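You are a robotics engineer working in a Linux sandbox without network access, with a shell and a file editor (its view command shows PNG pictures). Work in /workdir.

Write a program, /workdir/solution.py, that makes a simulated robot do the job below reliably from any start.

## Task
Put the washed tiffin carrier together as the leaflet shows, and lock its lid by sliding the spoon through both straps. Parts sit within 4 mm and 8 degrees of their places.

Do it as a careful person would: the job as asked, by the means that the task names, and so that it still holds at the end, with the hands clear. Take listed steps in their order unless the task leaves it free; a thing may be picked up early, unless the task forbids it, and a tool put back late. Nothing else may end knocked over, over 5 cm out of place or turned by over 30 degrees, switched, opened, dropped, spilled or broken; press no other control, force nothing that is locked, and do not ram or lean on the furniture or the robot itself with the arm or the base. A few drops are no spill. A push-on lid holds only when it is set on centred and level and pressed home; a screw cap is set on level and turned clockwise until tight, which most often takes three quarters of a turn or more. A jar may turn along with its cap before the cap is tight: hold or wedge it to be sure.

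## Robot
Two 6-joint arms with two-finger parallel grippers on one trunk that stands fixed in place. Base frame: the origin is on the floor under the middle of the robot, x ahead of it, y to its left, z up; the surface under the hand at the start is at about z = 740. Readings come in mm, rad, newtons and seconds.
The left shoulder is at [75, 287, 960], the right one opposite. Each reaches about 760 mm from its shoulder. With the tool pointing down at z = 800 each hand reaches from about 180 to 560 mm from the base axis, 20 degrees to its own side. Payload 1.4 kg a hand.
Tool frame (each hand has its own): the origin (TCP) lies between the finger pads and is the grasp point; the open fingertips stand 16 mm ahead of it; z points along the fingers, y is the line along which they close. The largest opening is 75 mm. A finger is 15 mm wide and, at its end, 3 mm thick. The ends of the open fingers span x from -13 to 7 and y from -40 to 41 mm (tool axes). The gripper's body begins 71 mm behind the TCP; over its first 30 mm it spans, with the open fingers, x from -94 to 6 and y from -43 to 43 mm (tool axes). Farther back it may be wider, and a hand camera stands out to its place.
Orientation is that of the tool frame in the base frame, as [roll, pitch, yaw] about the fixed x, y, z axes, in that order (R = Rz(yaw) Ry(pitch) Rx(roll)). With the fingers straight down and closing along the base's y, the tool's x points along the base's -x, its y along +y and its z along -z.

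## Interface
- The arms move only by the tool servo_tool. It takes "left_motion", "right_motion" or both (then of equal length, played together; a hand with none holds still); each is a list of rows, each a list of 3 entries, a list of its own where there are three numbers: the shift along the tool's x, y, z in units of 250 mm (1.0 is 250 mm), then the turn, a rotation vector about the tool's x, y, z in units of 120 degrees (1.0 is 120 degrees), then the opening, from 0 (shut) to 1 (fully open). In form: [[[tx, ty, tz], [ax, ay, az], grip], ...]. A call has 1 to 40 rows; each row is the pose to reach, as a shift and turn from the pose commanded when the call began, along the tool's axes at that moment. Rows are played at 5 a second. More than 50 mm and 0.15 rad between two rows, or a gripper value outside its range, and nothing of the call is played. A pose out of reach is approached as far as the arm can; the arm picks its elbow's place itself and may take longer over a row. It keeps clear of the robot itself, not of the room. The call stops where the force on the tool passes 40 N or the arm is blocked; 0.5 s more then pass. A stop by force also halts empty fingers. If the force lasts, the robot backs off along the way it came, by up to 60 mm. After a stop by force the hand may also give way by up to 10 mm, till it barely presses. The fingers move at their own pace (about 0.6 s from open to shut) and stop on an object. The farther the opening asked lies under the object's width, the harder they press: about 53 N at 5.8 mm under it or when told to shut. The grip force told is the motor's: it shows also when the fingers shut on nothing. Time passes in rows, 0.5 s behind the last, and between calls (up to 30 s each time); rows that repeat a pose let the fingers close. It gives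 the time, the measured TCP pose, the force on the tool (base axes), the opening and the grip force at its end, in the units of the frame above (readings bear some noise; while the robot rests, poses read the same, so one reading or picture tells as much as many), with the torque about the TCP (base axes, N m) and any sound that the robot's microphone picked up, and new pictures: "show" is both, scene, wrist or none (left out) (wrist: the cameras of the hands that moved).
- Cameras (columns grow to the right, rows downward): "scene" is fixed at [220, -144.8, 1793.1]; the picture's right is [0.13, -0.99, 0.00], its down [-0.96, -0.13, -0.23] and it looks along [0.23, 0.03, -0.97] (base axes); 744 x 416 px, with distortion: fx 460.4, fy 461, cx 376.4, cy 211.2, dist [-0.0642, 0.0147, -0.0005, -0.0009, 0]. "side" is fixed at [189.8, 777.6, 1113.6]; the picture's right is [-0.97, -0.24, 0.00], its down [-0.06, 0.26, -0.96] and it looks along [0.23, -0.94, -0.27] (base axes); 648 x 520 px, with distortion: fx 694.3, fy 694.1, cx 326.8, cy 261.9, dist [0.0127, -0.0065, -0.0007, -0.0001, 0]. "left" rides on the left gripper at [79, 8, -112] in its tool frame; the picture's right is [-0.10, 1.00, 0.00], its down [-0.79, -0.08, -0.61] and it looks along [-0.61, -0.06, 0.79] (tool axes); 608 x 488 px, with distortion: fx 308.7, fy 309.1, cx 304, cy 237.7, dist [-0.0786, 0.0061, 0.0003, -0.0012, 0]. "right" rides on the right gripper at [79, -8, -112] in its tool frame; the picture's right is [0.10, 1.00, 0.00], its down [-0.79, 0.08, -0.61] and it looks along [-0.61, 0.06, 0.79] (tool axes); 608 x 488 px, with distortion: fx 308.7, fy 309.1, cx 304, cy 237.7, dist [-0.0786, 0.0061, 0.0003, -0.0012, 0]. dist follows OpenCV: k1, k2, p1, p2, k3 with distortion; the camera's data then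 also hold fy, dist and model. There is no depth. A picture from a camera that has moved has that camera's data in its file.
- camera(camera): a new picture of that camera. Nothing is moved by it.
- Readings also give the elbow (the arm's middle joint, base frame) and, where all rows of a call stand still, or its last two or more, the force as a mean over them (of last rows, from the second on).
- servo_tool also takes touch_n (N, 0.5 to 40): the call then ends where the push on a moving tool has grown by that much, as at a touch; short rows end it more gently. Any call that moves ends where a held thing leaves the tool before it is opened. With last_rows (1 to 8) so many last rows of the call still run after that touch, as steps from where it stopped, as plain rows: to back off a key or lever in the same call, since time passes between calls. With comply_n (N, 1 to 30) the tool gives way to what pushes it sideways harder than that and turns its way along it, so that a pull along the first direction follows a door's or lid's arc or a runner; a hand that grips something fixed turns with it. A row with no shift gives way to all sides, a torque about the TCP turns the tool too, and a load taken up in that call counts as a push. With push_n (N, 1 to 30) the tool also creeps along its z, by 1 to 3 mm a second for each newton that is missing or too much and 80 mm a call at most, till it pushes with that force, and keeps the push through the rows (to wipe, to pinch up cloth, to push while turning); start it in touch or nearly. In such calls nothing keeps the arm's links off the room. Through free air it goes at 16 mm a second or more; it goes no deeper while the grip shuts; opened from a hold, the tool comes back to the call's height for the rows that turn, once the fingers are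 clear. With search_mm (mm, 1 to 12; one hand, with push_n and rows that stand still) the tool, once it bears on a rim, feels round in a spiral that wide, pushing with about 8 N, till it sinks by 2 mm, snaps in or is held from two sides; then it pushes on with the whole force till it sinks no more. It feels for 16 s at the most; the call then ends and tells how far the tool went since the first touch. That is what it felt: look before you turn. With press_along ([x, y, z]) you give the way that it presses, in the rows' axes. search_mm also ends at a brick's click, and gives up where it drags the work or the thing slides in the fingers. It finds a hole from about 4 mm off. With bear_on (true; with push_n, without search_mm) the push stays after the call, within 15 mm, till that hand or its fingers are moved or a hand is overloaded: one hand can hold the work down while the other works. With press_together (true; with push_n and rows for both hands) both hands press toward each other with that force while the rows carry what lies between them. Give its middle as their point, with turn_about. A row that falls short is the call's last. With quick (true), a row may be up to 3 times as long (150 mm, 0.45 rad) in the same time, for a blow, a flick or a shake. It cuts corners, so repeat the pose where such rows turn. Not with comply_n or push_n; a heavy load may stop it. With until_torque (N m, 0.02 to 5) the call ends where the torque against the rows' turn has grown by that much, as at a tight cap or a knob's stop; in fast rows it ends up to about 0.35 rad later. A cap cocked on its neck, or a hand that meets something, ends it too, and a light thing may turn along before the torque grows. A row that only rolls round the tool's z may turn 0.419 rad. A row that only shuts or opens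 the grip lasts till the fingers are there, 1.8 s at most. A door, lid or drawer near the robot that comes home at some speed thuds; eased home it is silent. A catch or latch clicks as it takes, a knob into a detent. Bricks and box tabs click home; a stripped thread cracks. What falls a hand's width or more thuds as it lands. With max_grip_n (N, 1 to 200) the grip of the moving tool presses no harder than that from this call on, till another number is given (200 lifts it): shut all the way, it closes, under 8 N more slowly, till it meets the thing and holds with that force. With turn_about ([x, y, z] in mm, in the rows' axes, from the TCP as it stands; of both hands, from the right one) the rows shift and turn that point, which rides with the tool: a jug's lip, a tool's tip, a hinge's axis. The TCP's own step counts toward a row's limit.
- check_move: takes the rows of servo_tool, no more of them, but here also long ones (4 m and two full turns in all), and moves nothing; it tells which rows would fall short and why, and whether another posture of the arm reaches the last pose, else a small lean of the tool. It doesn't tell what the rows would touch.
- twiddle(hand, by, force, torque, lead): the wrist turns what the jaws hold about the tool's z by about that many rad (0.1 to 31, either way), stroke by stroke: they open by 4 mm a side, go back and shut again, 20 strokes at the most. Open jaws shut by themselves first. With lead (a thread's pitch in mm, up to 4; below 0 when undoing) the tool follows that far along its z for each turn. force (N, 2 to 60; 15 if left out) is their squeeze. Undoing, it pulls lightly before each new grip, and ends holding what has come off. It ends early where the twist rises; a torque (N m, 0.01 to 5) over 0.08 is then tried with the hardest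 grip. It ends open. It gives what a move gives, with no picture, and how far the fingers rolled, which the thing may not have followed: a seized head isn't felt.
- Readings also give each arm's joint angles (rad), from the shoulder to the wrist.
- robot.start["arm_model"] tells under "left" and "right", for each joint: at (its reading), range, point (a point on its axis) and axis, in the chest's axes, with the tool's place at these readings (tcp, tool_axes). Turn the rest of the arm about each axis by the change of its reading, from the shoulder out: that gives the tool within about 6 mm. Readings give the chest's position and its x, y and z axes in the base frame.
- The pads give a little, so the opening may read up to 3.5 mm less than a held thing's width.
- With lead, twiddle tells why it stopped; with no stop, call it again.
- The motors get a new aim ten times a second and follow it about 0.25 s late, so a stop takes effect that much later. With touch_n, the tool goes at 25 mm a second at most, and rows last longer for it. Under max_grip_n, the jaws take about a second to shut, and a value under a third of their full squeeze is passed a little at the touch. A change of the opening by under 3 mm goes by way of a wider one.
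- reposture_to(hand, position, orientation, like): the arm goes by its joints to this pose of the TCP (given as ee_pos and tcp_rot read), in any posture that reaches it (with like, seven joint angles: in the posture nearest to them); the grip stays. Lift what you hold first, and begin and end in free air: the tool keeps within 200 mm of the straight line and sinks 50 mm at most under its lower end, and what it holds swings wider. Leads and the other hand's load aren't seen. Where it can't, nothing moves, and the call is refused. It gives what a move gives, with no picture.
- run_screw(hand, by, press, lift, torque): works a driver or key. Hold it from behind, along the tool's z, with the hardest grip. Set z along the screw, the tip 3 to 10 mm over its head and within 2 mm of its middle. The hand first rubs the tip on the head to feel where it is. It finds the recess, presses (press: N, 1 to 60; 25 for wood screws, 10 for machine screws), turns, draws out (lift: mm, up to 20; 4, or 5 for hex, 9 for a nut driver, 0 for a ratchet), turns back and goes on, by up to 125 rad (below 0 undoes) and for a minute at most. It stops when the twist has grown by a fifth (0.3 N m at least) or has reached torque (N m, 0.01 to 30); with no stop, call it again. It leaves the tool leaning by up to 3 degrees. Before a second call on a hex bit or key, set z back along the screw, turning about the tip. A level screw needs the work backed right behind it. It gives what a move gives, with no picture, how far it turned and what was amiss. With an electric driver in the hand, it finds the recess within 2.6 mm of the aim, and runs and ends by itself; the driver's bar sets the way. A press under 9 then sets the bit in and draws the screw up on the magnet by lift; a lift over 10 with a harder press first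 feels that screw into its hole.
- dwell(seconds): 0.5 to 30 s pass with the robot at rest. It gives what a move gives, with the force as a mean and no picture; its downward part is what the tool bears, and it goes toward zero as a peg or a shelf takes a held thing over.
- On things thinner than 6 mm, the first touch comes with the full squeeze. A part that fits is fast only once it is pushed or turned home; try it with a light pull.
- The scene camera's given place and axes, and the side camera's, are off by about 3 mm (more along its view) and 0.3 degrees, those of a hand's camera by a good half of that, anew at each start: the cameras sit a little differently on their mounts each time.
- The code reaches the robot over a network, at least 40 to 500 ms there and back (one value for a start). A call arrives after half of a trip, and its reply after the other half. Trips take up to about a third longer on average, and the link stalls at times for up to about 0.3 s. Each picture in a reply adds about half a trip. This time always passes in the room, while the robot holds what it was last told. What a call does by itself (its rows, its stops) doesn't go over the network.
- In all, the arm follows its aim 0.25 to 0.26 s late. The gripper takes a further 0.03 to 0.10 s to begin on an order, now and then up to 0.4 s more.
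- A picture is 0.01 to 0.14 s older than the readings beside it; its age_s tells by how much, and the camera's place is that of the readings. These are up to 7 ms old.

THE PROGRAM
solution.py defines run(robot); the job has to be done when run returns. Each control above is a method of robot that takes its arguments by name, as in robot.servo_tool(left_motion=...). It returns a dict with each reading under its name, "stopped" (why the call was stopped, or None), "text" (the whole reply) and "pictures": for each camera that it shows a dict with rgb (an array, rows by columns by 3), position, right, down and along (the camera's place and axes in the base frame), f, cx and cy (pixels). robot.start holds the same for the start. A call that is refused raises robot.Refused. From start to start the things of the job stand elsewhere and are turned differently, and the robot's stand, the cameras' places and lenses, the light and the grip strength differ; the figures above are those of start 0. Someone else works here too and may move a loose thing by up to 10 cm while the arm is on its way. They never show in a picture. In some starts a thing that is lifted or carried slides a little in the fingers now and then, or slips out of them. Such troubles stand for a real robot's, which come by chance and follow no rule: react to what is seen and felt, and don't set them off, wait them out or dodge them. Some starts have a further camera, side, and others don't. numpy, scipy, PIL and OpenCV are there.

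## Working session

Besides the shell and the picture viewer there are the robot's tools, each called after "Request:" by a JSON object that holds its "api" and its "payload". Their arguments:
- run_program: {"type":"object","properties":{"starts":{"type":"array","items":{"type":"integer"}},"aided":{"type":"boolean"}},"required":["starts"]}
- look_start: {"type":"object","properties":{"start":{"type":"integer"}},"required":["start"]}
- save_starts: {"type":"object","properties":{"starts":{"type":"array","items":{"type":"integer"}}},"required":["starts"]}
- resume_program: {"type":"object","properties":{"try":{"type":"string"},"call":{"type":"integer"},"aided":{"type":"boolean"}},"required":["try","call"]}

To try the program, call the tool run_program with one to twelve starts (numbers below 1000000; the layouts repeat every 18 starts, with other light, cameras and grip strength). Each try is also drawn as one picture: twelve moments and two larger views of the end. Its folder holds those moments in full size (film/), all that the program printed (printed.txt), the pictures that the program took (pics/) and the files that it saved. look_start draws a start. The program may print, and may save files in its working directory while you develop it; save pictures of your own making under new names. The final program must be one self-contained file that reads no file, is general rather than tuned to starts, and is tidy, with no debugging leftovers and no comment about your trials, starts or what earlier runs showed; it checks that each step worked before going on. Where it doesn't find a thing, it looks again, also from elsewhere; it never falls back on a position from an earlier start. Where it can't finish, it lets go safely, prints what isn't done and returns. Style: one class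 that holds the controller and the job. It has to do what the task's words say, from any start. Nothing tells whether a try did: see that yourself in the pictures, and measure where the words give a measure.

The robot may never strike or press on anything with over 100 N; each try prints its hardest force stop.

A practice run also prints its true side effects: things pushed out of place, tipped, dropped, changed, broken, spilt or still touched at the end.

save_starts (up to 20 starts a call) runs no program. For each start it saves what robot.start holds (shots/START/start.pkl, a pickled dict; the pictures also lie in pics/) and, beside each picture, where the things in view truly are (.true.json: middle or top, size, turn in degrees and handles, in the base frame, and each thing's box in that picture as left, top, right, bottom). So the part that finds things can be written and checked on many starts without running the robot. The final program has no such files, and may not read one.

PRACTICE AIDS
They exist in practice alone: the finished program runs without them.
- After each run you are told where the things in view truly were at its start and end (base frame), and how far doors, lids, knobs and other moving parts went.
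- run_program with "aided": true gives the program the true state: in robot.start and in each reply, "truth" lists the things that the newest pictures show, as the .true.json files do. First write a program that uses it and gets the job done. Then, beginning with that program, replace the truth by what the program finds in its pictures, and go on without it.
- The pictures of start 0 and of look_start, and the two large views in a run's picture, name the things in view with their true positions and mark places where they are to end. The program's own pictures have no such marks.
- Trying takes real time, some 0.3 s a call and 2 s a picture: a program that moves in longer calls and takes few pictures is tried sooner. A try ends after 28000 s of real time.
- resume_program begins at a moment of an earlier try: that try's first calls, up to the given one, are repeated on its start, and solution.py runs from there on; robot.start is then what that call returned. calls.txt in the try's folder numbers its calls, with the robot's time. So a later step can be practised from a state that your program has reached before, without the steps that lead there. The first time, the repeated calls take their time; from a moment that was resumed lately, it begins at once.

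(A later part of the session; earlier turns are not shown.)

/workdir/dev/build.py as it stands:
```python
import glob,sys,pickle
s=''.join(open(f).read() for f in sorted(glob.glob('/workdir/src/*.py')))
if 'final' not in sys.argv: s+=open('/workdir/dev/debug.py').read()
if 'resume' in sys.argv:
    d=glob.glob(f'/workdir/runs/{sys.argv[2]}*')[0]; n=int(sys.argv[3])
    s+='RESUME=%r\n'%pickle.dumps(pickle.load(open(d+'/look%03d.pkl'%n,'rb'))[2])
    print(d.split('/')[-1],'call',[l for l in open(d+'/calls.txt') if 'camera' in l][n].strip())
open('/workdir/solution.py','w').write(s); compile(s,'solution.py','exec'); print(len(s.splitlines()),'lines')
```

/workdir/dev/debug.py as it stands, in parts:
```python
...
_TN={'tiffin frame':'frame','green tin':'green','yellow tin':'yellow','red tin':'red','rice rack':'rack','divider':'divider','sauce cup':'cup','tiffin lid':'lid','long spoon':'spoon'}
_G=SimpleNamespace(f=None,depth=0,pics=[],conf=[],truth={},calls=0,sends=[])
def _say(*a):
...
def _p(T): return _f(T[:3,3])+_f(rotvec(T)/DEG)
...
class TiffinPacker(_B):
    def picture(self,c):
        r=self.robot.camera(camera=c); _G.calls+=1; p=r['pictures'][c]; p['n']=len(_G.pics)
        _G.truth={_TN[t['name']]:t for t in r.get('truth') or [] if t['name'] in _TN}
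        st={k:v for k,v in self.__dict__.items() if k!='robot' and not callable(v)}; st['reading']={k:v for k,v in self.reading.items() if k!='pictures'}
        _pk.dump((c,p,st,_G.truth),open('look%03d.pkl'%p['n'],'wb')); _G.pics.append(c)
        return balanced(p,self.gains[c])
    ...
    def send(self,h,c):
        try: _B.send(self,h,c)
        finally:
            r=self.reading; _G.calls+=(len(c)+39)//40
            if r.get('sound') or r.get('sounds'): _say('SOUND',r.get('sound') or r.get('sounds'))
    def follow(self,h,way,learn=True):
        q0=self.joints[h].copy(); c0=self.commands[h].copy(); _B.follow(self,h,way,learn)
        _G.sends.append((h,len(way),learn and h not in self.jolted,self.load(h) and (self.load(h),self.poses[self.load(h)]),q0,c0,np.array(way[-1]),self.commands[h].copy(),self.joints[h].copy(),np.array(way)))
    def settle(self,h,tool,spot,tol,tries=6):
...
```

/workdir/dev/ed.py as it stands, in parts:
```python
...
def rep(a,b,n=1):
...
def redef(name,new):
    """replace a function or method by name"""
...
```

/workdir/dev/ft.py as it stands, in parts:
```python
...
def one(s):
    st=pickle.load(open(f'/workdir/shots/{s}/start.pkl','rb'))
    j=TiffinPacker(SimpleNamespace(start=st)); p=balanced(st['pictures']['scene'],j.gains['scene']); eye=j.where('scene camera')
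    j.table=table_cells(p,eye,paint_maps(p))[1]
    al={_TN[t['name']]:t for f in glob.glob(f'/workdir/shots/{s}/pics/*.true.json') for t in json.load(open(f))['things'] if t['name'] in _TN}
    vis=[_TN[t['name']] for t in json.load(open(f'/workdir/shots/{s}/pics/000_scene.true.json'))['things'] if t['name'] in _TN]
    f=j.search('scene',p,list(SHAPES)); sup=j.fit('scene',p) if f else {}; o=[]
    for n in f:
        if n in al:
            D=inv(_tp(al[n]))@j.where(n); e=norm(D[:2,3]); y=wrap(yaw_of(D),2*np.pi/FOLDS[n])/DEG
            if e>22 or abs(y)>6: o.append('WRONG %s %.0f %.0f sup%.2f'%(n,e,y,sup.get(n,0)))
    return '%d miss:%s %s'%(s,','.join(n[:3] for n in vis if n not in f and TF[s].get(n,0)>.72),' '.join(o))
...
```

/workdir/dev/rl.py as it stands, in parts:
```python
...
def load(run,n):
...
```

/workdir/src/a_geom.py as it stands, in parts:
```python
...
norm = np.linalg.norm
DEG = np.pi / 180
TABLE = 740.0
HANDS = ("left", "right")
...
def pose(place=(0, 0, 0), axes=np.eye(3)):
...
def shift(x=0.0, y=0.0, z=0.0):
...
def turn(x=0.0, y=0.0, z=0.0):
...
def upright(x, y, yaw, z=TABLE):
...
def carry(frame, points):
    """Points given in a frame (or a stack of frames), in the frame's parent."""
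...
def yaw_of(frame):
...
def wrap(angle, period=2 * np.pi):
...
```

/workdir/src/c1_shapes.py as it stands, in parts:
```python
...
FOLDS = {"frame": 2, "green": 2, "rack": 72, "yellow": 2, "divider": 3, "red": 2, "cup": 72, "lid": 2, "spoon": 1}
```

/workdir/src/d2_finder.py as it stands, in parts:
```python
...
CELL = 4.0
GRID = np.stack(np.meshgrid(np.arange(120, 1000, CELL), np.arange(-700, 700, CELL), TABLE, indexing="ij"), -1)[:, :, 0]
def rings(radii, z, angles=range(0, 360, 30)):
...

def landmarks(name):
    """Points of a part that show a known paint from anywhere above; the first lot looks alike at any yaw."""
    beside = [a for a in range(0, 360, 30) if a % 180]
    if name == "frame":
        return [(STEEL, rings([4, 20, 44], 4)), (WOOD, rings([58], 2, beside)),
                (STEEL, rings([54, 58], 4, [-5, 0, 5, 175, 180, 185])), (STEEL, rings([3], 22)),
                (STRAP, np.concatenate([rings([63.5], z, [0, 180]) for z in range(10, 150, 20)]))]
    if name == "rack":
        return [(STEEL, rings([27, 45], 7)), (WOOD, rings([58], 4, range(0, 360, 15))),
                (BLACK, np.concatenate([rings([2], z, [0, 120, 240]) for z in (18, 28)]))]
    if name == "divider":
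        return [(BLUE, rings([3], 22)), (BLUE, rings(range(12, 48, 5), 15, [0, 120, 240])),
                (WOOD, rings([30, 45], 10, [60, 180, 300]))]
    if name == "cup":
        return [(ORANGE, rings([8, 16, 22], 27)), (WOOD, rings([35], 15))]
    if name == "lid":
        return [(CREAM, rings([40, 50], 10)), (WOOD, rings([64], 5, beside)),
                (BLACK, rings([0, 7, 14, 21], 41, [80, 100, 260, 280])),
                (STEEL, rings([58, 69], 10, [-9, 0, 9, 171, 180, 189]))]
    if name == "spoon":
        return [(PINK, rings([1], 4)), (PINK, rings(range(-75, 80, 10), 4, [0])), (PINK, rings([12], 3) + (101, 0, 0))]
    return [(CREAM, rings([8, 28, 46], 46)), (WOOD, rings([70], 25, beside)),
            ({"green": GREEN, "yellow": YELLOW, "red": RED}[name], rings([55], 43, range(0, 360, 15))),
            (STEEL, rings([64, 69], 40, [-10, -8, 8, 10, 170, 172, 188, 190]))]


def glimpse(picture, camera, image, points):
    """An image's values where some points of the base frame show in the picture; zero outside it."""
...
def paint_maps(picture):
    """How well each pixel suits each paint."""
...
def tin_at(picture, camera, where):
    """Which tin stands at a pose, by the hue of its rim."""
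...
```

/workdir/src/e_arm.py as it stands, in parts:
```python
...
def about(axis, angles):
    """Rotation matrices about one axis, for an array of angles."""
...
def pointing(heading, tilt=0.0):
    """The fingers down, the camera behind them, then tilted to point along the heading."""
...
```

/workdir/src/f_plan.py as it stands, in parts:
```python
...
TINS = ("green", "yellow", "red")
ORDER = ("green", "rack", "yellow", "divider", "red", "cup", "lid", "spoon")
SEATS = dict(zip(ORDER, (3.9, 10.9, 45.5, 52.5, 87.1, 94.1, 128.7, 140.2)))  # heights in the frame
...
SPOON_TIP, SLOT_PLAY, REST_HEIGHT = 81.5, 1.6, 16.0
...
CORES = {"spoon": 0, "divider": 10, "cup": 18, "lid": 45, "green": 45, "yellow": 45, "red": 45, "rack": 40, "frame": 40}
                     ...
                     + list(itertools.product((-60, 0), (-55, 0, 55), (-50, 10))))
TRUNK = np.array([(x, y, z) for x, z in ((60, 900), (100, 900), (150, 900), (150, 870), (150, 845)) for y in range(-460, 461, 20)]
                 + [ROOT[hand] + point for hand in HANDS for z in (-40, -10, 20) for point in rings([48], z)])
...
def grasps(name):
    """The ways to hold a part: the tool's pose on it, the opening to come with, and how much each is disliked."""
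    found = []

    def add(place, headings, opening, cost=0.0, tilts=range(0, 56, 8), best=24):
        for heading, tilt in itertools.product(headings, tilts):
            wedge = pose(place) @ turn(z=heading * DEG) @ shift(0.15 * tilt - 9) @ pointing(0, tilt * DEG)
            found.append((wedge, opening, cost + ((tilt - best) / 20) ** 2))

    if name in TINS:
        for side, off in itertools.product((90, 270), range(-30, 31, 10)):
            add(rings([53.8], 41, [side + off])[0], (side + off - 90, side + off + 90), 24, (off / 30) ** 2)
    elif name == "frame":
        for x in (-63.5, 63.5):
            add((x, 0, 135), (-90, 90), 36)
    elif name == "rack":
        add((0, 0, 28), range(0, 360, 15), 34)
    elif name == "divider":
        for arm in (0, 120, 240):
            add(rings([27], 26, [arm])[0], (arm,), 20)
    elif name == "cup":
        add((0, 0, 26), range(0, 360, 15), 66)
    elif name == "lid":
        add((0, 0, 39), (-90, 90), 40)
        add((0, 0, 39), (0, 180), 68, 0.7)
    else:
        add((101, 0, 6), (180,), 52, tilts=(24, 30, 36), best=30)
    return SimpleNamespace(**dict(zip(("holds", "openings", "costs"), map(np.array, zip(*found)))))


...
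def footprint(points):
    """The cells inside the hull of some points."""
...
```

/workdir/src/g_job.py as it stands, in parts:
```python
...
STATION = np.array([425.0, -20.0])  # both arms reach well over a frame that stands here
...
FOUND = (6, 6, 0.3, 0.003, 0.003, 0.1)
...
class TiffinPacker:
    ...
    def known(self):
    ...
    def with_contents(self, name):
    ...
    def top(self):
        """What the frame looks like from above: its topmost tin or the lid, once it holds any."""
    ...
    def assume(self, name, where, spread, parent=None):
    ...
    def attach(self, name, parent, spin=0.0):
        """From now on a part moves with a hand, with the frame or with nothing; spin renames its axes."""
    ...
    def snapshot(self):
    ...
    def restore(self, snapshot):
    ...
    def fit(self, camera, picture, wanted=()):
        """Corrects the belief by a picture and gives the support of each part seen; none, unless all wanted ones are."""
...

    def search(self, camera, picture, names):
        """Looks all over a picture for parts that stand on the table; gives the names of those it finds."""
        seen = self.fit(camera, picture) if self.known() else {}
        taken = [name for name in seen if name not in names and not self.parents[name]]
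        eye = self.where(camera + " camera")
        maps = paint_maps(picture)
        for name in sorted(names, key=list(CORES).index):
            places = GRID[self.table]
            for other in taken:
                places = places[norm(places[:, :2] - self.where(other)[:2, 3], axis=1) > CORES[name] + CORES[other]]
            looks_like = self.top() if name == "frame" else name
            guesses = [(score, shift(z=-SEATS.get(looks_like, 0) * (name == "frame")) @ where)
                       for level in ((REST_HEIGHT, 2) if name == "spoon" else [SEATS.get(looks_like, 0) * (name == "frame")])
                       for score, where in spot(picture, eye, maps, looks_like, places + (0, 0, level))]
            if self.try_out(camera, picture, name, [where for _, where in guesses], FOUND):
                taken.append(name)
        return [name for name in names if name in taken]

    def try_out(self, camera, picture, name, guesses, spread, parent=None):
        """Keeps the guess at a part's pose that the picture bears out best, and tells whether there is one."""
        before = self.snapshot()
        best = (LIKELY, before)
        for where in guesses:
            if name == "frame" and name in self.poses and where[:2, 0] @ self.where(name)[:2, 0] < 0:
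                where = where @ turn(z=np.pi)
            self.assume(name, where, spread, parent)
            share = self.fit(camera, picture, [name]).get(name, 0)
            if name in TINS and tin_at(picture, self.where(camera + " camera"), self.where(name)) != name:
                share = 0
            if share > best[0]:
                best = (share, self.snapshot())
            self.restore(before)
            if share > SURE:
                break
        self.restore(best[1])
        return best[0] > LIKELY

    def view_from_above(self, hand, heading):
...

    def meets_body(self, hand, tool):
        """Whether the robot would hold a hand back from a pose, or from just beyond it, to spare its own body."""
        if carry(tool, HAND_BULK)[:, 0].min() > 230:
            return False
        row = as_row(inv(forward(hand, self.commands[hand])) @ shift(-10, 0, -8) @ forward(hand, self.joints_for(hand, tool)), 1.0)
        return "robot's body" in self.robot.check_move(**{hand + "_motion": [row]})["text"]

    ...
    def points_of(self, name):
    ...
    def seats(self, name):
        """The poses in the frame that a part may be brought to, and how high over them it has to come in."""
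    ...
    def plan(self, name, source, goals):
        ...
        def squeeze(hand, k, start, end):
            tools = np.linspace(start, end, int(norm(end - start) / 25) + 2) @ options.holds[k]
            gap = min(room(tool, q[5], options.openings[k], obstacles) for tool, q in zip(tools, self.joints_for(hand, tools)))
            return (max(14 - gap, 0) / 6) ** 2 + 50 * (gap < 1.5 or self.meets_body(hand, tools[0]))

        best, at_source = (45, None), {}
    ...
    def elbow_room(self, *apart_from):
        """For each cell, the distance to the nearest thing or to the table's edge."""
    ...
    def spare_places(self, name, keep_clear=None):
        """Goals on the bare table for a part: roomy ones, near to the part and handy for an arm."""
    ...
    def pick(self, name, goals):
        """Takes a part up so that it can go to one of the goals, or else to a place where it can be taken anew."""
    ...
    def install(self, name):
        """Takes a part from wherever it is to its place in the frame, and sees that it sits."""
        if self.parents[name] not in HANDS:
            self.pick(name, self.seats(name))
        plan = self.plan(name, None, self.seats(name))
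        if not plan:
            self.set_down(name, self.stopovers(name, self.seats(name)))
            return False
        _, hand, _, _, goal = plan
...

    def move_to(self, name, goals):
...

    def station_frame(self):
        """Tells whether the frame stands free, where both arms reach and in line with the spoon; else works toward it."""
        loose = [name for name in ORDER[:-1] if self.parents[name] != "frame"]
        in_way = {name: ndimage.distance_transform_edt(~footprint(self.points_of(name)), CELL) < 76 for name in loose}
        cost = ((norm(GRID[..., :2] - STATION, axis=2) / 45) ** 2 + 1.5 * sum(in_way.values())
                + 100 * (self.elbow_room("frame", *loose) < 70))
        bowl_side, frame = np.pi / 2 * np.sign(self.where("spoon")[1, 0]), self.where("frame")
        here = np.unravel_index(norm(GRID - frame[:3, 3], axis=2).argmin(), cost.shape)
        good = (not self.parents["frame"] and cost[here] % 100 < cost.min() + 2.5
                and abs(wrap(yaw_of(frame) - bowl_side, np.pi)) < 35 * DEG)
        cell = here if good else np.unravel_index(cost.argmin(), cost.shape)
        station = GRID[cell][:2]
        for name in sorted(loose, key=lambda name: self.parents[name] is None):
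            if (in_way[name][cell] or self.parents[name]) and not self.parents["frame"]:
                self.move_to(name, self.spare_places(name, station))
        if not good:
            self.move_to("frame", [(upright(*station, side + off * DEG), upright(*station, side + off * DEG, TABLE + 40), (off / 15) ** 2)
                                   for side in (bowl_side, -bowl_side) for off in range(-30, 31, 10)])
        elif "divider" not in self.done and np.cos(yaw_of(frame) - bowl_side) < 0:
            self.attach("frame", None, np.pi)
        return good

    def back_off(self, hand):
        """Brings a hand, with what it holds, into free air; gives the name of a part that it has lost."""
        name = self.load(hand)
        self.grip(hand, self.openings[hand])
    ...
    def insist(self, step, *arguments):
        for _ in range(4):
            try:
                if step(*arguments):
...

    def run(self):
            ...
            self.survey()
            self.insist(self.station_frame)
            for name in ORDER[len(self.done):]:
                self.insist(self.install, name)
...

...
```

View /workdir/v/a.png

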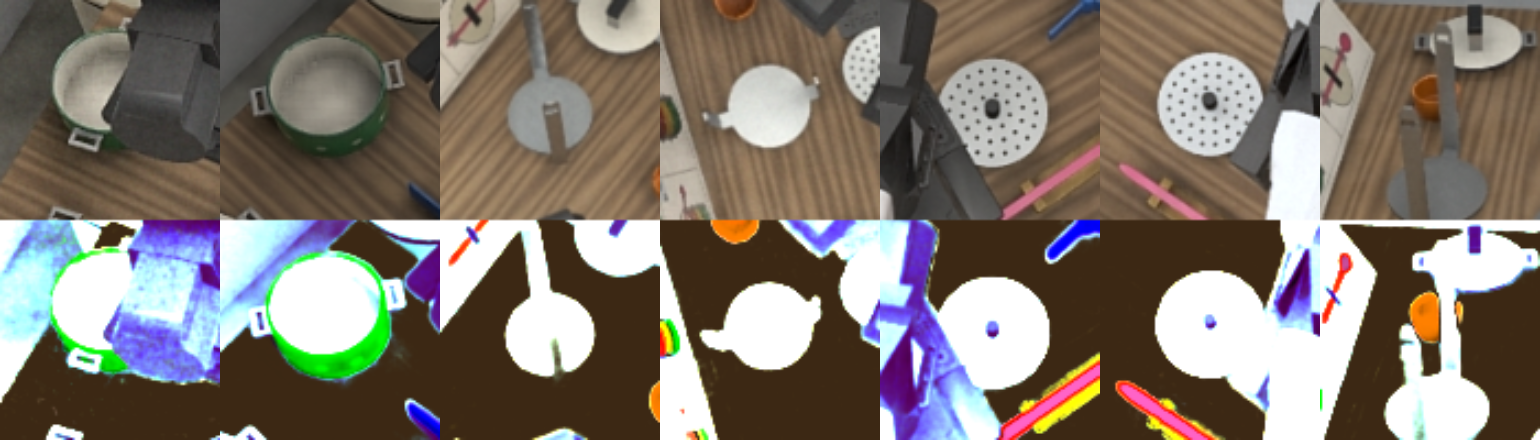

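```bash
cd /workdir && cat > /tmp/e.py <<'EOF'
exec(open('/workdir/dev/ed.py').read())
redef('landmarks','''
def landmarks(name):
    """Lots of points that show a known paint from anywhere above: those that tell a part's place, and its yaw."""
    beside = [a for a in range(0, 360, 30) if a % 180]
    if name == "frame":
        return ([(STEEL, rings([4, 20, 44], 4)), (WOOD, rings([58], 2, beside)), (STEEL, rings([3], 22))],
                [(STEEL, rings([54, 58], 4, [-5, 0, 5, 175, 180, 185])),
                 (STRAP, np.concatenate([rings([63.5], z, [0, 180]) for z in range(10, 150, 20)]))])
    if name == "rack":
        return ([(STEEL, rings([27, 45], 7)), (WOOD, rings([58], 4, range(0, 360, 15))),
                 (BLACK, np.concatenate([rings([2], z, [0, 120, 240]) for z in (18, 28)]))], [])
    if name == "divider":
        return ([(BLUE, rings([3], 22))],
                [(BLUE, rings(range(12, 48, 5), 15, [0, 120, 240])), (WOOD, rings([30, 45], 10, [60, 180, 300]))])
    if name == "cup":
        return [(ORANGE, rings([8, 16, 22], 27)), (WOOD, rings([35], 15))], []
    if name == "lid":
        return ([(CREAM, rings([40, 50], 10)), (WOOD, rings([64], 5, beside)), (BLACK, rings([3], 41))],
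                [(BLACK, rings([7, 14, 21], 41, [80, 100, 260, 280])),
                 (STEEL, rings([58, 69], 10, [-9, 0, 9, 171, 180, 189]))])
    if name == "spoon":
        return ([(PINK, rings([1], 4))],
                [(PINK, rings(range(-75, 80, 10), 4, [0])), (PINK, rings([12], 3) + (101, 0, 0))])
    return ([(CREAM, rings([8, 28, 46], 46)), (WOOD, rings([72], 25, beside)),
             (GREEN + TINS.index(name), rings([55], 43, range(0, 360, 15)))],
            [(STEEL, rings([64, 69], 40, [-10, -8, 8, 10, 170, 172, 188, 190]))])
''')
redef('spot','''
def spot(picture, camera, maps, name, places):
    """The likeliest poses of a part that stands on one of the places, with scores from 0 to 1."""
    def score(lots, yaws):
        shares = [glimpse(picture, camera, maps[paint], places[:, None, None] + points @ about(2, -yaws)).mean(2)
                  for paint, points in lots]
        return np.exp(np.log(np.array(shares) + 0.03).mean(0))

    round_lots, other_lots = landmarks(name)
    places = places[np.argsort(-score(round_lots, np.zeros(1))[:, 0])[:500]]
    yaws = np.arange(0, 2 * np.pi / FOLDS[name] - 0.01, (3 if name == "spoon" else 6) * DEG)
    scores, found = score(round_lots + other_lots, yaws), []
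    while len(found) < 4 and scores.max() > 0.4:
        place, yaw = np.unravel_index(scores.argmax(), scores.shape)
        found.append((scores.max(), pose(places[place]) @ turn(z=yaws[yaw])))
        scores[norm(places - places[place], axis=1) < 30] = 0
    return found
''')
redef('try_out','')
redef('search','''
    def search(self, camera, picture, names):
        """Looks all over a picture for parts that stand on the table; gives the names of those it finds."""
        seen = self.fit(camera, picture) if self.known() else {}
        taken = [name for name in seen if name not in names and not self.parents[name]]
        eye, maps = self.where(camera + " camera"), paint_maps(picture)

        def free(name, places):
            for other in taken:
                places = places[norm(places[:, :2] - self.where(other)[:2, 3], axis=1) > CORES[name] + CORES[other]]
            return places

        def guesses(name):
            shown = self.top() if name == "frame" else name
            rise = SEATS[shown] if shown != name else 0
            return [(score, name, shift(z=-rise) @ where) for level in ((REST_HEIGHT, 2) if name == "spoon" else [rise])
                    for score, where in spot(picture, eye, maps, shown, free(name, GRID[self.table]) + (0, 0, level))]

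        for enough in (SURE, LIKELY):
            for _, name, where in sorted((guess for name in names if name not in taken for guess in guesses(name)),
                                         key=lambda guess: -guess[0]):
                if name not in taken and len(free(name, where[None, :3, 3])):
                    taken += [name] * self.try_out(camera, picture, name, where, enough)
        return [name for name in names if name in taken]

    def try_out(self, camera, picture, name, where, enough, spread=FOUND, parent=None):
        """Keeps a guess at a part's pose if the picture bears it out well enough."""
        before = self.snapshot()
        if name == "frame" and name in self.poses and where[:2, 0] @ self.where(name)[:2, 0] < 0:
            where = where @ turn(z=np.pi)
        self.assume(name, where, spread, parent)
        if (self.fit(camera, picture, [name]).get(name, 0) > enough
                and (name not in TINS or tin_at(picture, self.where(camera + " camera"), self.where(name)) == name)):
            return True
        self.restore(before)
        return False
''')
EOF
python3 /tmp/e.py; sed -i "s/j.table=table_cells(p,eye,paint_maps(p))\[1\]/j.table=table_cells(p,eye,paint_maps(p))[1]; j.table[20:160,60:280]=True/" dev/ft.py; time python3 dev/ft.py "range(58)" 2>&1 | tail -5
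```

```text
0 miss:red ; 1 miss:red WRONG divider 144 40 sup0.81; 2 miss:red ; 6 miss:gre ; 8 miss:gre ; 9 miss:gre ; 12 miss: WRONG spoon 22 -180 sup0.83; 14 miss:gre ; 15 miss:gre,spo ; 16 miss:spo ; 17 miss:red ; 18 miss:yel ; 19 miss:red ; 20 miss:red ; 22 miss: WRONG divider 645 -52 sup0.77; 23 miss:div ; 24 miss:red ; 26 miss: WRONG spoon 33 180 sup0.53; 28 miss:fra,gre ; 33 miss:spo WRONG divider 581 37 sup0.59; 34 miss:red WRONG divider 634 29 sup0.63; 35 miss:gre ; 36 miss:fra,div ; 37 miss:fra,red ; 38 miss:yel ; 39 miss:spo ; 41 miss: WRONG divider 37 -46 sup0.67; 42 miss:gre ; 44 miss: WRONG yellow 148 -16 sup0.63; 45 miss:fra,gre ; 46 miss:gre WRONG spoon 79 -173 sup0.60; 47 miss: WRONG yellow 180 61 sup0.62; 50 miss:div,lid ; 51 miss:gre,lid ; 54 miss:rac,cup ; 55 miss:red ; 56 miss:red,spo 
real	4m8.473s
user	7m11.954s
sys	0m23.513s
```

```bash
cd /workdir && cat > /tmp/e.py <<'EOF'
exec(open('/workdir/dev/ed.py').read())
rep('''    def add(place, headings, opening, cost=0.0, tilts=range(0, 56, 8), best=24):
        for heading, tilt in itertools.product(headings, tilts):
            wedge = pose(place) @ turn(z=heading * DEG) @ shift(0.15 * tilt - 9) @ pointing(0, tilt * DEG)
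            found.append((wedge, opening, cost + ((tilt - best) / 20) ** 2))
''','''    def add(place, headings, opening, cost=0.0, tilts=range(0, 56, 8), best=24, leans=(0,)):
        for heading, tilt, lean in itertools.product(headings, tilts, leans):
            hold = pose(place) @ turn(z=heading * DEG) @ turn(x=lean * DEG) @ shift(0.15 * tilt - 9) @ pointing(0, tilt * DEG)
            found.append((hold, opening, cost + ((tilt - best) / 20) ** 2 + (lean / 7) ** 2))
''')
rep('''        add((101, 0, 6), (180,), 52, tilts=(24, 30, 36), best=30)
''','''        add((101, 0, 6), (180,), 52, tilts=(12, 21, 30, 36), best=30, leans=(-14, -7, 0, 7, 14))
        add((103, 0, 15), (180,), 48, 5, tilts=(12, 21, 30), best=30)
''')
rep('''TRUNK = np''','''FINGERTIPS = np.array(list(itertools.product((-2, 6), (-20, 20), [16])))
TRUNK = np''')
rep('''            return (max(14 - gap, 0) / 6) ** 2 + 50 * (gap < 1.5 or self.meets_body(hand, tools[0]))
''','''            if gap < 1.5 or carry(tools[0], FINGERTIPS)[:, 2].min() < TABLE:
                return np.inf
            return (max(14 - gap, 0) / 6) ** 2 + (self.meets_body(hand, tools[0]) and 10 + 50 * self.meets_body(hand, tools[0], 2))
''')
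rep("def meets_body(self, hand, tool):","def meets_body(self, hand, tool, margin=10):")
rep("shift(-10, 0, -8)","shift(-margin, 0, -margin)")
redef('station_frame','''
    def station_frame(self):
        """Tells whether the frame stands free, where both arms reach and in line with the spoon; else works toward it."""
        loose = [name for name in ORDER[:-1] if self.parents[name] is None]
        in_way = {name: ndimage.distance_transform_edt(~footprint(self.points_of(name)), CELL) < 76 for name in loose}
        by_bowl = np.min([norm(GRID - point, axis=2) for point in carry(self.where("spoon"), [(100, 0, 0), (160, 0, 0)])], 0) < 130
        cost = (norm(GRID[..., :2] - STATION, axis=2) / 45) ** 2 + 1.5 * sum(in_way.values()) + 8 * by_bowl
        room_cost = cost + 100 * (self.elbow_room("frame", *loose) < 70)
        bowl_side, frame = np.pi / 2 * np.sign(self.where("spoon")[1, 0]), self.where("frame")
        here = np.unravel_index(norm(GRID - frame[:3, 3], axis=2).argmin(), cost.shape)
        good = (not self.parents["frame"] and cost[here] < room_cost.min() + 2.5
                and abs(wrap(yaw_of(frame) - bowl_side, np.pi)) < 35 * DEG)
        cell = here if good else np.unravel_index(ndimage.maximum_filter(room_cost, 3).argmin(), cost.shape)
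        station, to_clear = GRID[cell][:2], [name for name in loose if in_way[name][cell]]
        if (to_clear or not good) and not self.parents["frame"]:
            for name in [*filter(None, map(self.load, HANDS)), *to_clear]:
                self.move_to(name, self.spare_places(name, station))
        if not good:
            goals = [(upright(*station, side + off * DEG), (off / 15) ** 2)
                     for side in (bowl_side, -bowl_side) for off in range(-30, 31, 10)]
            self.move_to("frame", [(goal, shift(z=40) @ goal, dislike) for goal, dislike in goals])
        elif np.cos(yaw_of(frame) - bowl_side) < 0:
            self.attach("frame", None, np.pi)
        return good
''')
rep('''        if self.parents[name] not in HANDS:
            self.pick(name, self.seats(name))
''','''        if self.with_contents("frame") == ["frame"] and not any(self.station_frame() for _ in range(3)):
            raise RuntimeError("the frame does not stand where it can be filled")
        if self.parents[name] not in HANDS:
            self.pick(name, self.seats(name))
''')
rep("            self.insist(self.station_frame)\n","")
rep("        for _ in range(4):\n            try:","        for _ in range(6):\n            try:")
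rep('''        st={k:v for k,v in self.__dict__''','''        for n,t in _G.truth.items():
            o=_G.last.get(n); par=self.parents.get(n)
            if o and o[1] not in HANDS and par not in HANDS and (norm(np.array(o[0]['centre'])-t['centre'])>8 or abs(t['tilt']-o[0]['tilt'])>10): _say('JUMP',n,o[0]['centre'],o[0]['yaw'],'->',t['centre'],t['yaw'],t['tilt'])
            _G.last[n]=(t,par)
        st={k:v for k,v in self.__dict__''')
rep("calls=0,sends=[])","calls=0,sends=[],last={})")
rep('''            r=self.reading; _G.calls''','''            r=self.reading
            if r['stopped'] and self.load(h): _say('STOP at',_p(self.where(self.load(h))))
            if 'out of reach' in r['text']: _say('REACH',r['text'][:150].replace('\\n',' '))
            _G.calls''')
EOF
python3 /tmp/e.py; python3 dev/build.py; grep -B8 -A3 "has gone" runs/014_start5/log.txt | cut -c1-150;  grep -B3 "left the tool" runs/014_start4/log.txt | cut -c1-150; python3 dev/rl.py 014_start5 $(grep -B1 "has gone" runs/014_start5/log.txt | grep -o "#[0-9]*" | tr -d '#')
```

```text
1588 lines
    yellow rel [2.6 0.1 -0.1][-0.0 -0.8 -0.3] frame [444.9 -3.7 740.1] TRUE [1.0 0.0 1.0] yaw 0 tilt 0
> install divider c128 t296
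 > pick divider  c128 t296
  plan divider ('1.8', 'right', '[-11 19 26]', 'tilt 24', '[445 -4 793]') 0.2s
  fit#33 right OK div:62/83/0
  fit#34 right FAIL div?64/11/0
  fit#34 right FAIL div?65/20/0
  fit#34 right FAIL div?57/23/0
  !! the divider has gone
> recover c133 t315
 grip right 20 -> 20.1 0.1
 grip right 20 -> 20.1 0.1
     cup hold [-3.2 -6.3 26.8] lean 0.9 tilt 0
 plan cup ('1.3', 'right', '[-3 -6 27]', 'tilt 25', '[460 -4 834]') 0.1s
 > lower right cup c187 t436
  !! the right hand was stopped: stopped in row 10 (right hand): the held thing left the tool; the commanded pose is now the measured one
```

View /workdir/v/a.png

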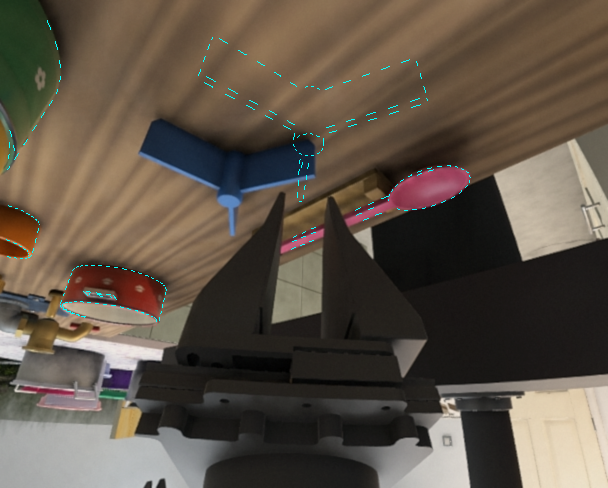

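Request:
{"api": "run_program", "payload": {"starts": [6,7,8,9,10,11,12,13], "aided": true}}

```text
start 6: the program ran to its end; ended at 701 s after 675 calls; force stops 0; side effects: none; picture: runs/017_start6/film.png
truly, at the start (base frame, mm): tiffin frame middle [533.0, -137.0, 820.0], turned -95.0 degrees; green tin middle [328.0, -411.0, 763.0], turned -174.0 degrees; yellow tin middle [497.0, 85.0, 763.0], turned 87.0 degrees; red tin middle [327.0, 118.0, 763.0], turned -110.0 degrees; rice rack middle [387.0, -85.0, 755.0], turned -88.0 degrees; divider middle [394.0, -244.0, 755.0], turned -41.0 degrees; sauce cup middle [552.0, -268.0, 754.0], turned -43.0 degrees; tiffin lid middle [523.0, -388.0, 762.0], turned 7.0 degrees; long spoon middle [287.0, -148.0, 757.0], turned -93.0 degrees; spoon rest middle [287.0, -145.0, 748.0], turned -93.0 degrees; thumb nut middle [306.0, 280.0, 748.0], turned -90.0 degrees; new washer middle [391.0, 275.0, 759.0], turned -90.0 degrees; knurled headgear middle [476.0, 265.0, 778.0], turned -90.0 degrees; tiffin leaflet middle [735.0, -150.0, 873.0], turned -90.0 degrees
truly, at the end (base frame, mm): tiffin frame middle [418.0, -35.0, 820.0], turned -89.0 degrees; green tin middle [419.0, -34.0, 767.0], turned -89.0 degrees; yellow tin middle [418.0, -35.0, 809.0], turned 91.0 degrees; red tin middle [418.0, -35.0, 851.0], turned -89.0 degrees; rice rack middle [417.0, -36.0, 766.0], turned -121.0 degrees; divider middle [420.0, -45.0, 808.0], turned -90.0 degrees; sauce cup middle [420.0, -33.0, 849.0], turned -72.0 degrees; tiffin lid middle [417.0, -35.0, 890.0], turned 90.0 degrees; long spoon middle [418.0, -56.0, 881.0], turned -90.0 degrees; spoon rest middle [287.0, -145.0, 748.0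], turned -93.0 degrees; cross handle middle [311.0, 525.0, 746.0], turned -75.0 degrees; thumb nut middle [306.0, 280.0, 748.0], turned -90.0 degrees; scrap tray middle [441.0, 565.0, 753.0], turned -88.0 degrees

start 7: the program ran to its end; ended at 857 s after 485 calls; force stops 0; side effects: none; picture: runs/017_start7/film.png
truly, at the start (base frame, mm): tiffin frame middle [542.0, -80.0, 820.0], turned -91.0 degrees; green tin middle [338.0, -406.0, 763.0], turned 143.0 degrees; yellow tin middle [500.0, 149.0, 763.0], turned -96.0 degrees; red tin middle [335.0, 141.0, 763.0], turned 122.0 degrees; rice rack middle [420.0, -128.0, 755.0], turned -90.0 degrees; divider middle [359.0, -249.0, 755.0], turned -91.0 degrees; sauce cup middle [509.0, -244.0, 754.0], turned -124.0 degrees; tiffin lid middle [539.0, -381.0, 762.0], turned -6.0 degrees; long spoon middle [269.0, -119.0, 757.0], turned -95.0 degrees; spoon rest middle [269.0, -116.0, 748.0], turned -95.0 degrees; thumb nut middle [306.0, 280.0, 748.0], turned -90.0 degrees; new washer middle [391.0, 275.0, 759.0], turned -90.0 degrees; knurled headgear middle [476.0, 265.0, 778.0], turned -90.0 degrees
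truly, at the end (base frame, mm): tiffin frame middle [425.0, 1.0, 820.0], turned -91.0 degrees; green tin middle [426.0, 1.0, 767.0], turned 90.0 degrees; yellow tin middle [425.0, 1.0, 809.0], turned -90.0 degrees; red tin middle [425.0, 0.0, 851.0], turned 89.0 degrees; rice rack middle [426.0, 0.0, 766.0], turned -75.0 degrees; divider middle [427.0, -10.0, 808.0], turned -91.0 degrees; sauce cup middle [425.0, 0.0, 849.0], turned -125.0 degrees; tiffin lid middle [425.0, 1.0, 890.0], turned 89.0 degrees; long spoon middle [426.0, -21.0, 881.0], turned -91.0 degrees; spoon rest middle [269.0, -116.0, 748.0], turned -95.0 degrees; cross handle middle [311.0, 525.0, 746.0], turned -75.0 degrees; thumb nut middle [306.0, 280.0, 748.0], turned -90.0 degrees; scrap tray middle [441.0, 565.0, 753.0], turned -88.0 degrees
lost sight of the green or the frame

start 8: the program ran to its end; ended at 873 s after 597 calls; force stops 0; side effects: none; picture: runs/017_start8/film.png
truly, at the start (base frame, mm): tiffin frame middle [567.0, -133.0, 820.0], turned -84.0 degrees; green tin middle [359.0, -391.0, 763.0], turned -154.0 degrees; yellow tin middle [559.0, 84.0, 763.0], turned 76.0 degrees; red tin middle [391.0, 138.0, 763.0], turned 113.0 degrees; rice rack middle [421.0, -101.0, 755.0], turned -91.0 degrees; divider middle [417.0, -238.0, 755.0], turned -36.0 degrees; sauce cup middle [539.0, -304.0, 754.0], turned 130.0 degrees; tiffin lid middle [737.0, -349.0, 762.0], turned -8.0 degrees; long spoon middle [312.0, -132.0, 757.0], turned -92.0 degrees; spoon rest middle [312.0, -129.0, 748.0], turned -92.0 degrees; thumb nut middle [356.0, 280.0, 748.0], turned -90.0 degrees; new washer middle [441.0, 275.0, 759.0], turned -90.0 degrees;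 knurled headgear middle [526.0, 265.0, 778.0], turned -90.0 degrees
truly, at the end (base frame, mm): tiffin frame middle [425.0, -22.0, 820.0], turned -81.0 degrees; green tin middle [423.0, -21.0, 767.0], turned -81.0 degrees; yellow tin middle [424.0, -22.0, 809.0], turned 99.0 degrees; red tin middle [425.0, -22.0, 851.0], turned 99.0 degrees; rice rack middle [425.0, -21.0, 766.0], turned -157.0 degrees; divider middle [428.0, -32.0, 808.0], turned -81.0 degrees; sauce cup middle [426.0, -22.0, 849.0], turned 107.0 degrees; tiffin lid middle [424.0, -22.0, 890.0], turned 99.0 degrees; long spoon middle [428.0, -43.0, 881.0], turned -81.0 degrees; spoon rest middle [312.0, -129.0, 748.0], turned -92.0 degrees; cross handle middle [361.0, 525.0, 746.0], turned -75.0 degrees; thumb nut middle [356.0, 280.0, 748.0], turned -90.0 degrees
lost sight of the yellow
lost sight of the lid or the frame
lost sight of the lid or the frame
lost sight of the lid or the frame
lost sight of the lid or the frame
lost sight of the lid or the frame

start 9: the program ran to its end; ended at 553 s after 296 calls; force stops 0; side effects: none; picture: runs/017_start9/film.png
truly, at the start (base frame, mm): tiffin frame middle [625.0, -170.0, 820.0], turned 135.0 degrees; green tin middle [442.0, -325.0, 763.0], turned -56.0 degrees; yellow tin middle [581.0, 205.0, 763.0], turned -85.0 degrees; red tin middle [407.0, 175.0, 763.0], turned -123.0 degrees; rice rack middle [466.0, -29.0, 755.0], turned -89.0 degrees; divider middle [600.0, 50.0, 755.0], turned 75.0 degrees; sauce cup middle [451.0, -172.0, 754.0], turned -122.0 degrees; tiffin lid middle [626.0, -329.0, 762.0], turned 4.0 degrees; long spoon middle [370.0, -87.0, 757.0], turned -96.0 degrees; spoon rest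 middle [371.0, -84.0, 748.0], turned -96.0 degrees; thumb nut middle [406.0, 330.0, 748.0], turned -90.0 degrees; new washer middle [491.0, 325.0, 759.0], turned -90.0 degrees; knurled headgear middle [576.0, 315.0, 778.0], turned -90.0 degrees
truly, at the end (base frame, mm): tiffin frame middle [470.0, -19.0, 820.0], turned 90.0 degrees; green tin middle [472.0, -18.0, 767.0], turned 90.0 degrees; yellow tin middle [470.0, -19.0, 809.0], turned -90.0 degrees; red tin middle [470.0, -20.0, 851.0], turned 89.0 degrees; rice rack middle [472.0, -18.0, 766.0], turned -174.0 degrees; divider middle [461.0, -13.0, 808.0], turned 149.0 degrees; sauce cup middle [470.0, -17.0, 849.0], turned -57.0 degrees; tiffin lid middle [470.0, -19.0, 890.0], turned 90.0 degrees; long spoon middle [470.0, -40.0, 881.0], turned -90.0 degrees; spoon rest middle [371.0, -84.0, 748.0], turned -96.0 degrees; cross handle middle [411.0, 575.0, 746.0], turned -75.0 degrees; thumb nut middle [406.0, 330.0, 748.0], turned -90.0 degrees

start 10: the program ran to its end; ended at 362 s after 397 calls; force stops 0; side effects: none; picture: runs/017_start10/film.png
truly, at the start (base frame, mm): tiffin frame middle [526.0, 59.0, 820.0], turned 168.0 degrees; green tin middle [298.0, -299.0, 763.0], turned -18.0 degrees; yellow tin middle [481.0, 264.0, 763.0], turned -179.0 degrees; red tin middle [296.0, 205.0, 763.0], turned -131.0 degrees; rice rack middle [373.0, 16.0, 755.0], turned -85.0 degrees; divider middle [374.0, -153.0, 755.0], turned -10.0 degrees; sauce cup middle [525.0, -128.0, 754.0], turned -118.0 degrees; tiffin lid middle [512.0, -319.0, 762.0], turned 163.0 degrees; long spoon middle [270.0, -48.0, 757.0], turned -91.0 degrees; spoon rest middle [271.0, -45.0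, 748.0], turned -91.0 degrees; thumb nut middle [306.0, 380.0, 748.0], turned -90.0 degrees; new washer middle [391.0, 375.0, 759.0], turned -90.0 degrees; knurled headgear middle [476.0, 365.0, 778.0], turned -90.0 degrees
truly, at the end (base frame, mm): tiffin frame middle [424.0, -19.0, 820.0], turned -90.0 degrees; green tin middle [298.0, -299.0, 763.0], turned -18.0 degrees; yellow tin middle [481.0, 264.0, 763.0], turned -179.0 degrees; red tin middle [296.0, 205.0, 763.0], turned -131.0 degrees; rice rack middle [392.0, 129.0, 755.0], turned -54.0 degrees; divider middle [374.0, -153.0, 755.0], turned -10.0 degrees; sauce cup middle [525.0, -128.0, 754.0], turned -118.0 degrees; tiffin lid middle [512.0, -319.0, 762.0], turned 163.0 degrees; long spoon middle [270.0, -48.0, 757.0], turned -91.0 degrees; spoon rest middle [271.0, -45.0, 748.0], turned -91.0 degrees; thumb nut middle [306.0, 380.0, 748.0], turned -90.0 degrees; cross handle middle [311.0, 625.0, 746.0], turned -75.0 degrees; new washer middle [391.0, 375.0, 759.0], turned -90.0 degrees
the fingers do not get round the green
the fingers do not get round the green
the fingers do not get round the green
the fingers do not get round the green
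the fingers do not get round the green
the fingers do not get round the green
Stopped: too many tries. Not done: green, rack, yellow, divider, red, cup, lid, spoon.

start 11: the program ran to its end; ended at 731 s after 458 calls; force stops 0; side effects: none; picture: runs/017_start11/film.png
truly, at the start (base frame, mm): tiffin frame middle [533.0, 20.0, 820.0], turned 153.0 degrees; green tin middle [335.0, -244.0, 763.0], turned -3.0 degrees; yellow tin middle [519.0, 207.0, 763.0], turned -6.0 degrees; red tin middle [321.0, 196.0, 763.0], turned -65.0 degrees; rice rack middle [369.0, 28.0, 755.0], turned -89.0 degrees; divider middle [379.0, -92.0, 755.0], turned 171.0 degrees; sauce cup middle [576.0, -173.0, 754.0], turned 62.0 degrees; tiffin lid middle [536.0, -300.0, 762.0], turned 1.0 degrees; long spoon middle [269.0, -46.0, 757.0], turned -90.0 degrees; spoon rest middle [269.0, -43.0, 748.0], turned -90.0 degrees; thumb nut middle [306.0, 380.0, 748.0], turned -90.0 degrees; new washer middle [391.0, 375.0, 759.0], turned -90.0 degrees; knurled headgear middle [476.0, 365.0, 778.0], turned -90.0 degrees; bell cover middle [546.0, 450.0, 760.0], turned -90.0 degrees; tiffin leaflet middle [735.0, -50.0, 873.0], turned -90.0 degrees
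truly, at the end (base frame, mm): tiffin frame middle [423.0, 24.0, 820.0], turned 90.0 degrees; green tin middle [423.0, 25.0, 767.0], turned 91.0 degrees; yellow tin middle [422.0, 25.0, 809.0], turned -90.0 degrees; red tin middle [423.0, 25.0, 851.0], turned -90.0 degrees; rice rack middle [422.0, 23.0, 766.0], turned -175.0 degrees; divider middle [412.0, 29.0, 808.0], turned 150.0 degrees; sauce cup middle [423.0, 24.0, 849.0], turned 62.0 degrees; tiffin lid middle [422.0, 23.0, 890.0], turned -90.0 degrees; long spoon middle [422.0, 3.0, 881.0], turned -90.0 degrees; spoon rest middle [269.0, -43.0, 748.0], turned -90.0 degrees; thumb nut middle [306.0, 380.0, 748.0], turned -90.0 degrees; cross handle middle [311.0, 625.0, 746.0], turned -75.0 degrees; new washer middle [391.0, 375.0, 759.0], turned -90.0 degrees
the divider is not seen in the frame

start 12: the program ran to its end; ended at 627 s after 428 calls; force stops 0; side effects: none; picture: runs/017_start12/film.png
truly, at the start (base frame, mm): tiffin frame middle [521.0, -59.0, 820.0], turned -106.0 degrees; green tin middle [330.0, -340.0, 763.0], turned -33.0 degrees; yellow tin middle [503.0, 173.0, 763.0], turned 90.0 degrees; red tin middle [331.0, 177.0, 763.0], turned -72.0 degrees; rice rack middle [384.0, 7.0, 755.0], turned -89.0 degrees; divider middle [378.0, -165.0, 755.0], turned 80.0 degrees; sauce cup middle [527.0, -182.0, 754.0], turned 157.0 degrees; tiffin lid middle [531.0, -305.0, 762.0], turned -8.0 degrees; long spoon middle [288.0, -37.0, 757.0], turned -88.0 degrees; spoon rest middle [288.0, -34.0, 748.0], turned -88.0 degrees; thumb nut middle [306.0, 330.0, 748.0], turned -90.0 degrees; new washer middle [391.0, 325.0, 759.0], turned -90.0 degrees; knurled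 headgear middle [476.0, 315.0, 778.0], turned -90.0 degrees; tiffin leaflet middle [735.0, -100.0, 873.0], turned -90.0 degrees
truly, at the end (base frame, mm): tiffin frame middle [421.0, -27.0, 820.0], turned -90.0 degrees; green tin middle [422.0, -28.0, 767.0], turned 90.0 degrees; yellow tin middle [422.0, -27.0, 809.0], turned 90.0 degrees; red tin middle [421.0, -27.0, 851.0], turned -90.0 degrees; rice rack middle [421.0, -28.0, 766.0], turned 177.0 degrees; divider middle [412.0, -21.0, 808.0], turned 150.0 degrees; sauce cup middle [423.0, -27.0, 849.0], turned 98.0 degrees; tiffin lid middle [421.0, -26.0, 890.0], turned 90.0 degrees; long spoon middle [421.0, -48.0, 881.0], turned -90.0 degrees; spoon rest middle [288.0, -34.0, 748.0], turned -88.0 degrees; cross handle middle [311.0, 575.0, 746.0], turned -75.0 degrees; thumb nut middle [306.0, 330.0, 748.0], turned -90.0 degrees; new washer middle [391.0, 325.0, 759.0], turned -90.0 degrees; scrap tray middle [441.0, 615.0, 753.0], turned -88.0 degrees

start 13: the program ran to its end; ended at 1087 s after 685 calls; force stops 0; side effects: none; picture: runs/017_start13/film.png
truly, at the start (base frame, mm): tiffin frame middle [596.0, 137.0, 820.0], turned 165.0 degrees; green tin middle [395.0, -188.0, 763.0], turned -11.0 degrees; yellow tin middle [570.0, 301.0, 763.0], turned 175.0 degrees; red tin middle [406.0, 343.0, 763.0], turned -97.0 degrees; rice rack middle [447.0, 91.0, 755.0], turned -81.0 degrees; divider middle [439.0, -47.0, 755.0], turned -24.0 degrees; sauce cup middle [545.0, -23.0, 754.0], turned 100.0 degrees; tiffin lid middle [593.0, -193.0, 762.0], turned 9.0 degrees; long spoon middle [314.0, 72.0, 757.0], turned -88.0 degrees; spoon rest middle [314.0, 75.0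, 748.0], turned -88.0 degrees; thumb nut middle [356.0, 480.0, 748.0], turned -90.0 degrees; new washer middle [441.0, 475.0, 759.0], turned -90.0 degrees; knurled headgear middle [526.0, 465.0, 778.0], turned -90.0 degrees
truly, at the end (base frame, mm): tiffin frame middle [450.0, -39.0, 820.0], turned -51.0 degrees; green tin middle [450.0, -38.0, 767.0], turned 128.0 degrees; yellow tin middle [450.0, -37.0, 809.0], turned 129.0 degrees; red tin middle [450.0, -38.0, 851.0], turned 129.0 degrees; rice rack middle [452.0, -36.0, 766.0], turned -53.0 degrees; divider middle [458.0, -46.0, 808.0], turned -52.0 degrees; sauce cup middle [450.0, -38.0, 849.0], turned 158.0 degrees; tiffin lid middle [450.0, -39.0, 890.0], turned 129.0 degrees; long spoon middle [469.0, -55.0, 881.0], turned -58.0 degrees; thumb nut middle [356.0, 480.0, 748.0], turned -90.0 degrees; spoon rest middle [314.0, 75.0, 748.0], turned -88.0 degrees; new washer middle [441.0, 475.0, 759.0], turned -90.0 degrees; cross handle middle [361.0, 725.0, 746.0], turned -75.0 degrees
the fingers do not get round the divider
lost sight of the divider or the frame
lost sight of the divider or the frame
no way to bring the spoon to its place
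no way to bring the spoon to its place
no way to bring the spoon to its place
Stopped: too many tries. Not done: spoon.
```

```bash
cd /workdir && cat > dev/ev.sh <<'EOF'
for d in runs/$1*; do echo "== $d"; grep -n "JUMP\|!!\|REACH\|STOP\|SOUND\|fit#.*\(left\|right\) FAIL\|END\|Error" $d/log.txt | sed 's/: */:/' | awk '{k=$1; sub(/^[0-9]*:/,"",k); if(k!=p || k !~ /fit#|REACH/) print; p=k}' | cut -c1-${2:-130} | head -${3:-14}; done
EOF
bash dev/ev.sh 017
```

```text
== runs/017_start10
52:REACH t: 119.5 left_ee_pos: [343.0, -222.8, 900.6] left_tcp_rot: [-3.086, 0.738, 2.773] left_force: [0.9, -0.6, 1.7] left_torqu
59:!! the fingers do not get round the green
63:REACH t: 133.8 left_ee_pos: [361.1, -194.4, 1010.1] left_tcp_rot: [-3.065, 0.761, 2.826] left_force: [-1.2, 1.8, 0.2] left_torq
78:!! the fingers do not get round the green
82:REACH t: 176.8 left_ee_pos: [360.6, -201.4, 1068.6] left_tcp_rot: [-2.981, 0.89, 2.836] left_force: [-0.8, 0.8, -0.7] left_torq
96:!! the fingers do not get round the green
100:REACH t: 220.8 left_ee_pos: [361.2, -203.8, 1073.8] left_tcp_rot: [-2.964, 0.907, 2.847] left_force: [-0.9, 1.7, -1.4] left_to
114:!! the fingers do not get round the green
118:REACH t: 264.8 left_ee_pos: [357.6, -201.3, 1070.1] left_tcp_rot: [-2.992, 0.894, 2.815] left_force: [-1.5, 3.1, -2.0] left_to
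132:!! the fingers do not get round the green
136:REACH t: 308.2 left_ee_pos: [358.4, -196.2, 1066.9] left_tcp_rot: [-3.023, 0.876, 2.796] left_force: [-1.1, 1.0, 0.2] left_tor
150:!! the fingers do not get round the green
154:REACH t: 351.1 left_ee_pos: [358.6, -198.0, 1066.7] left_tcp_rot: [-3.017, 0.88, 2.796] left_force: [-1.0, 1.5, -0.8] left_tor
157:END t 361.3 cpu 16 pics 31 []
== runs/017_start11
167:fit#44 right FAIL 
170:!! the divider is not seen in the frame
292:fit#76 right FAIL spo?57/50/32
337:fit#93 right FAIL spo?44/53/32
367:END t 730.5 cpu 44 pics 103 ['green', 'rack', 'yellow', 'divider', 'red', 'cup', 'lid', 'spoon']
== runs/017_start12
309:END t 627.2 cpu 36 pics 87 ['green', 'rack', 'yellow', 'divider', 'red', 'cup', 'lid', 'spoon']
== runs/017_start13
21:fit#1 left FAIL fra?17/34/24
39:JUMP frame [596.0, 137.0, 820.0] 165.0 -> [592.0, 86.0, 820.0] 168.0 0
72:fit#15 left FAIL fra?142/12/14
193:!! the fingers do not get round the divider
217:fit#54 right FAIL fra:128/71/84
220:!! lost sight of the divider or the frame
223:fit#55 right FAIL 
238:fit#59 right FAIL fra:142/71/86
241:!! lost sight of the divider or the frame
244:fit#60 right FAIL 
259:fit#64 right FAIL fra:135/71/83
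417:fit#104 right FAIL spo?61/51/32
449:fit#115 left FAIL fra?131/46/49 spo:38/64/63
455:fit#117 left FAIL fra?140/46/47 spo?45/38/37
== runs/017_start6
283:fit#74 right FAIL spo?73/38/25
330:END t 700.4 cpu 42 pics 92 ['green', 'rack', 'yellow', 'divider', 'red', 'cup', 'lid', 'spoon']
== runs/017_start7
36:JUMP frame [426.0, 0.0, 820.0] -90.0 -> [511.0, -14.0, 820.0] -90.0 0
45:fit#11 right FAIL fra?27/12/18 gre:110/73/80
48:!! lost sight of the green or the frame
385:END t 856.8 cpu 45 pics 107 ['green', 'rack', 'yellow', 'divider', 'red', 'cup', 'lid', 'spoon']
== runs/017_start8
96:fit#25 right FAIL fra?39/53/27 gre:102/69/85
133:fit#34 right FAIL fra?46/32/29 gre:101/69/86
190:fit#49 left FAIL yel?103/30/22 lid?82/43/43
193:!! lost sight of the yellow
201:fit#51 left FAIL yel?110/20/10
337:fit#88 right FAIL fra?64/45/54 lid:71/76/75
340:!! lost sight of the lid or the frame
358:fit#93 right FAIL fra?62/43/67 lid:71/77/74
361:!! lost sight of the lid or the frame
379:fit#98 right FAIL fra?60/46/48 lid:71/76/73
382:!! lost sight of the lid or the frame
400:fit#103 right FAIL fra?65/44/52 lid:71/78/80
403:!! lost sight of the lid or the frame
421:fit#108 right FAIL fra?61/44/43 lid:71/79/82
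== runs/017_start9
298:END t 553.3 cpu 34 pics 84 ['green', 'rack', 'yellow', 'divider', 'red', 'cup', 'lid', 'spoon']
```

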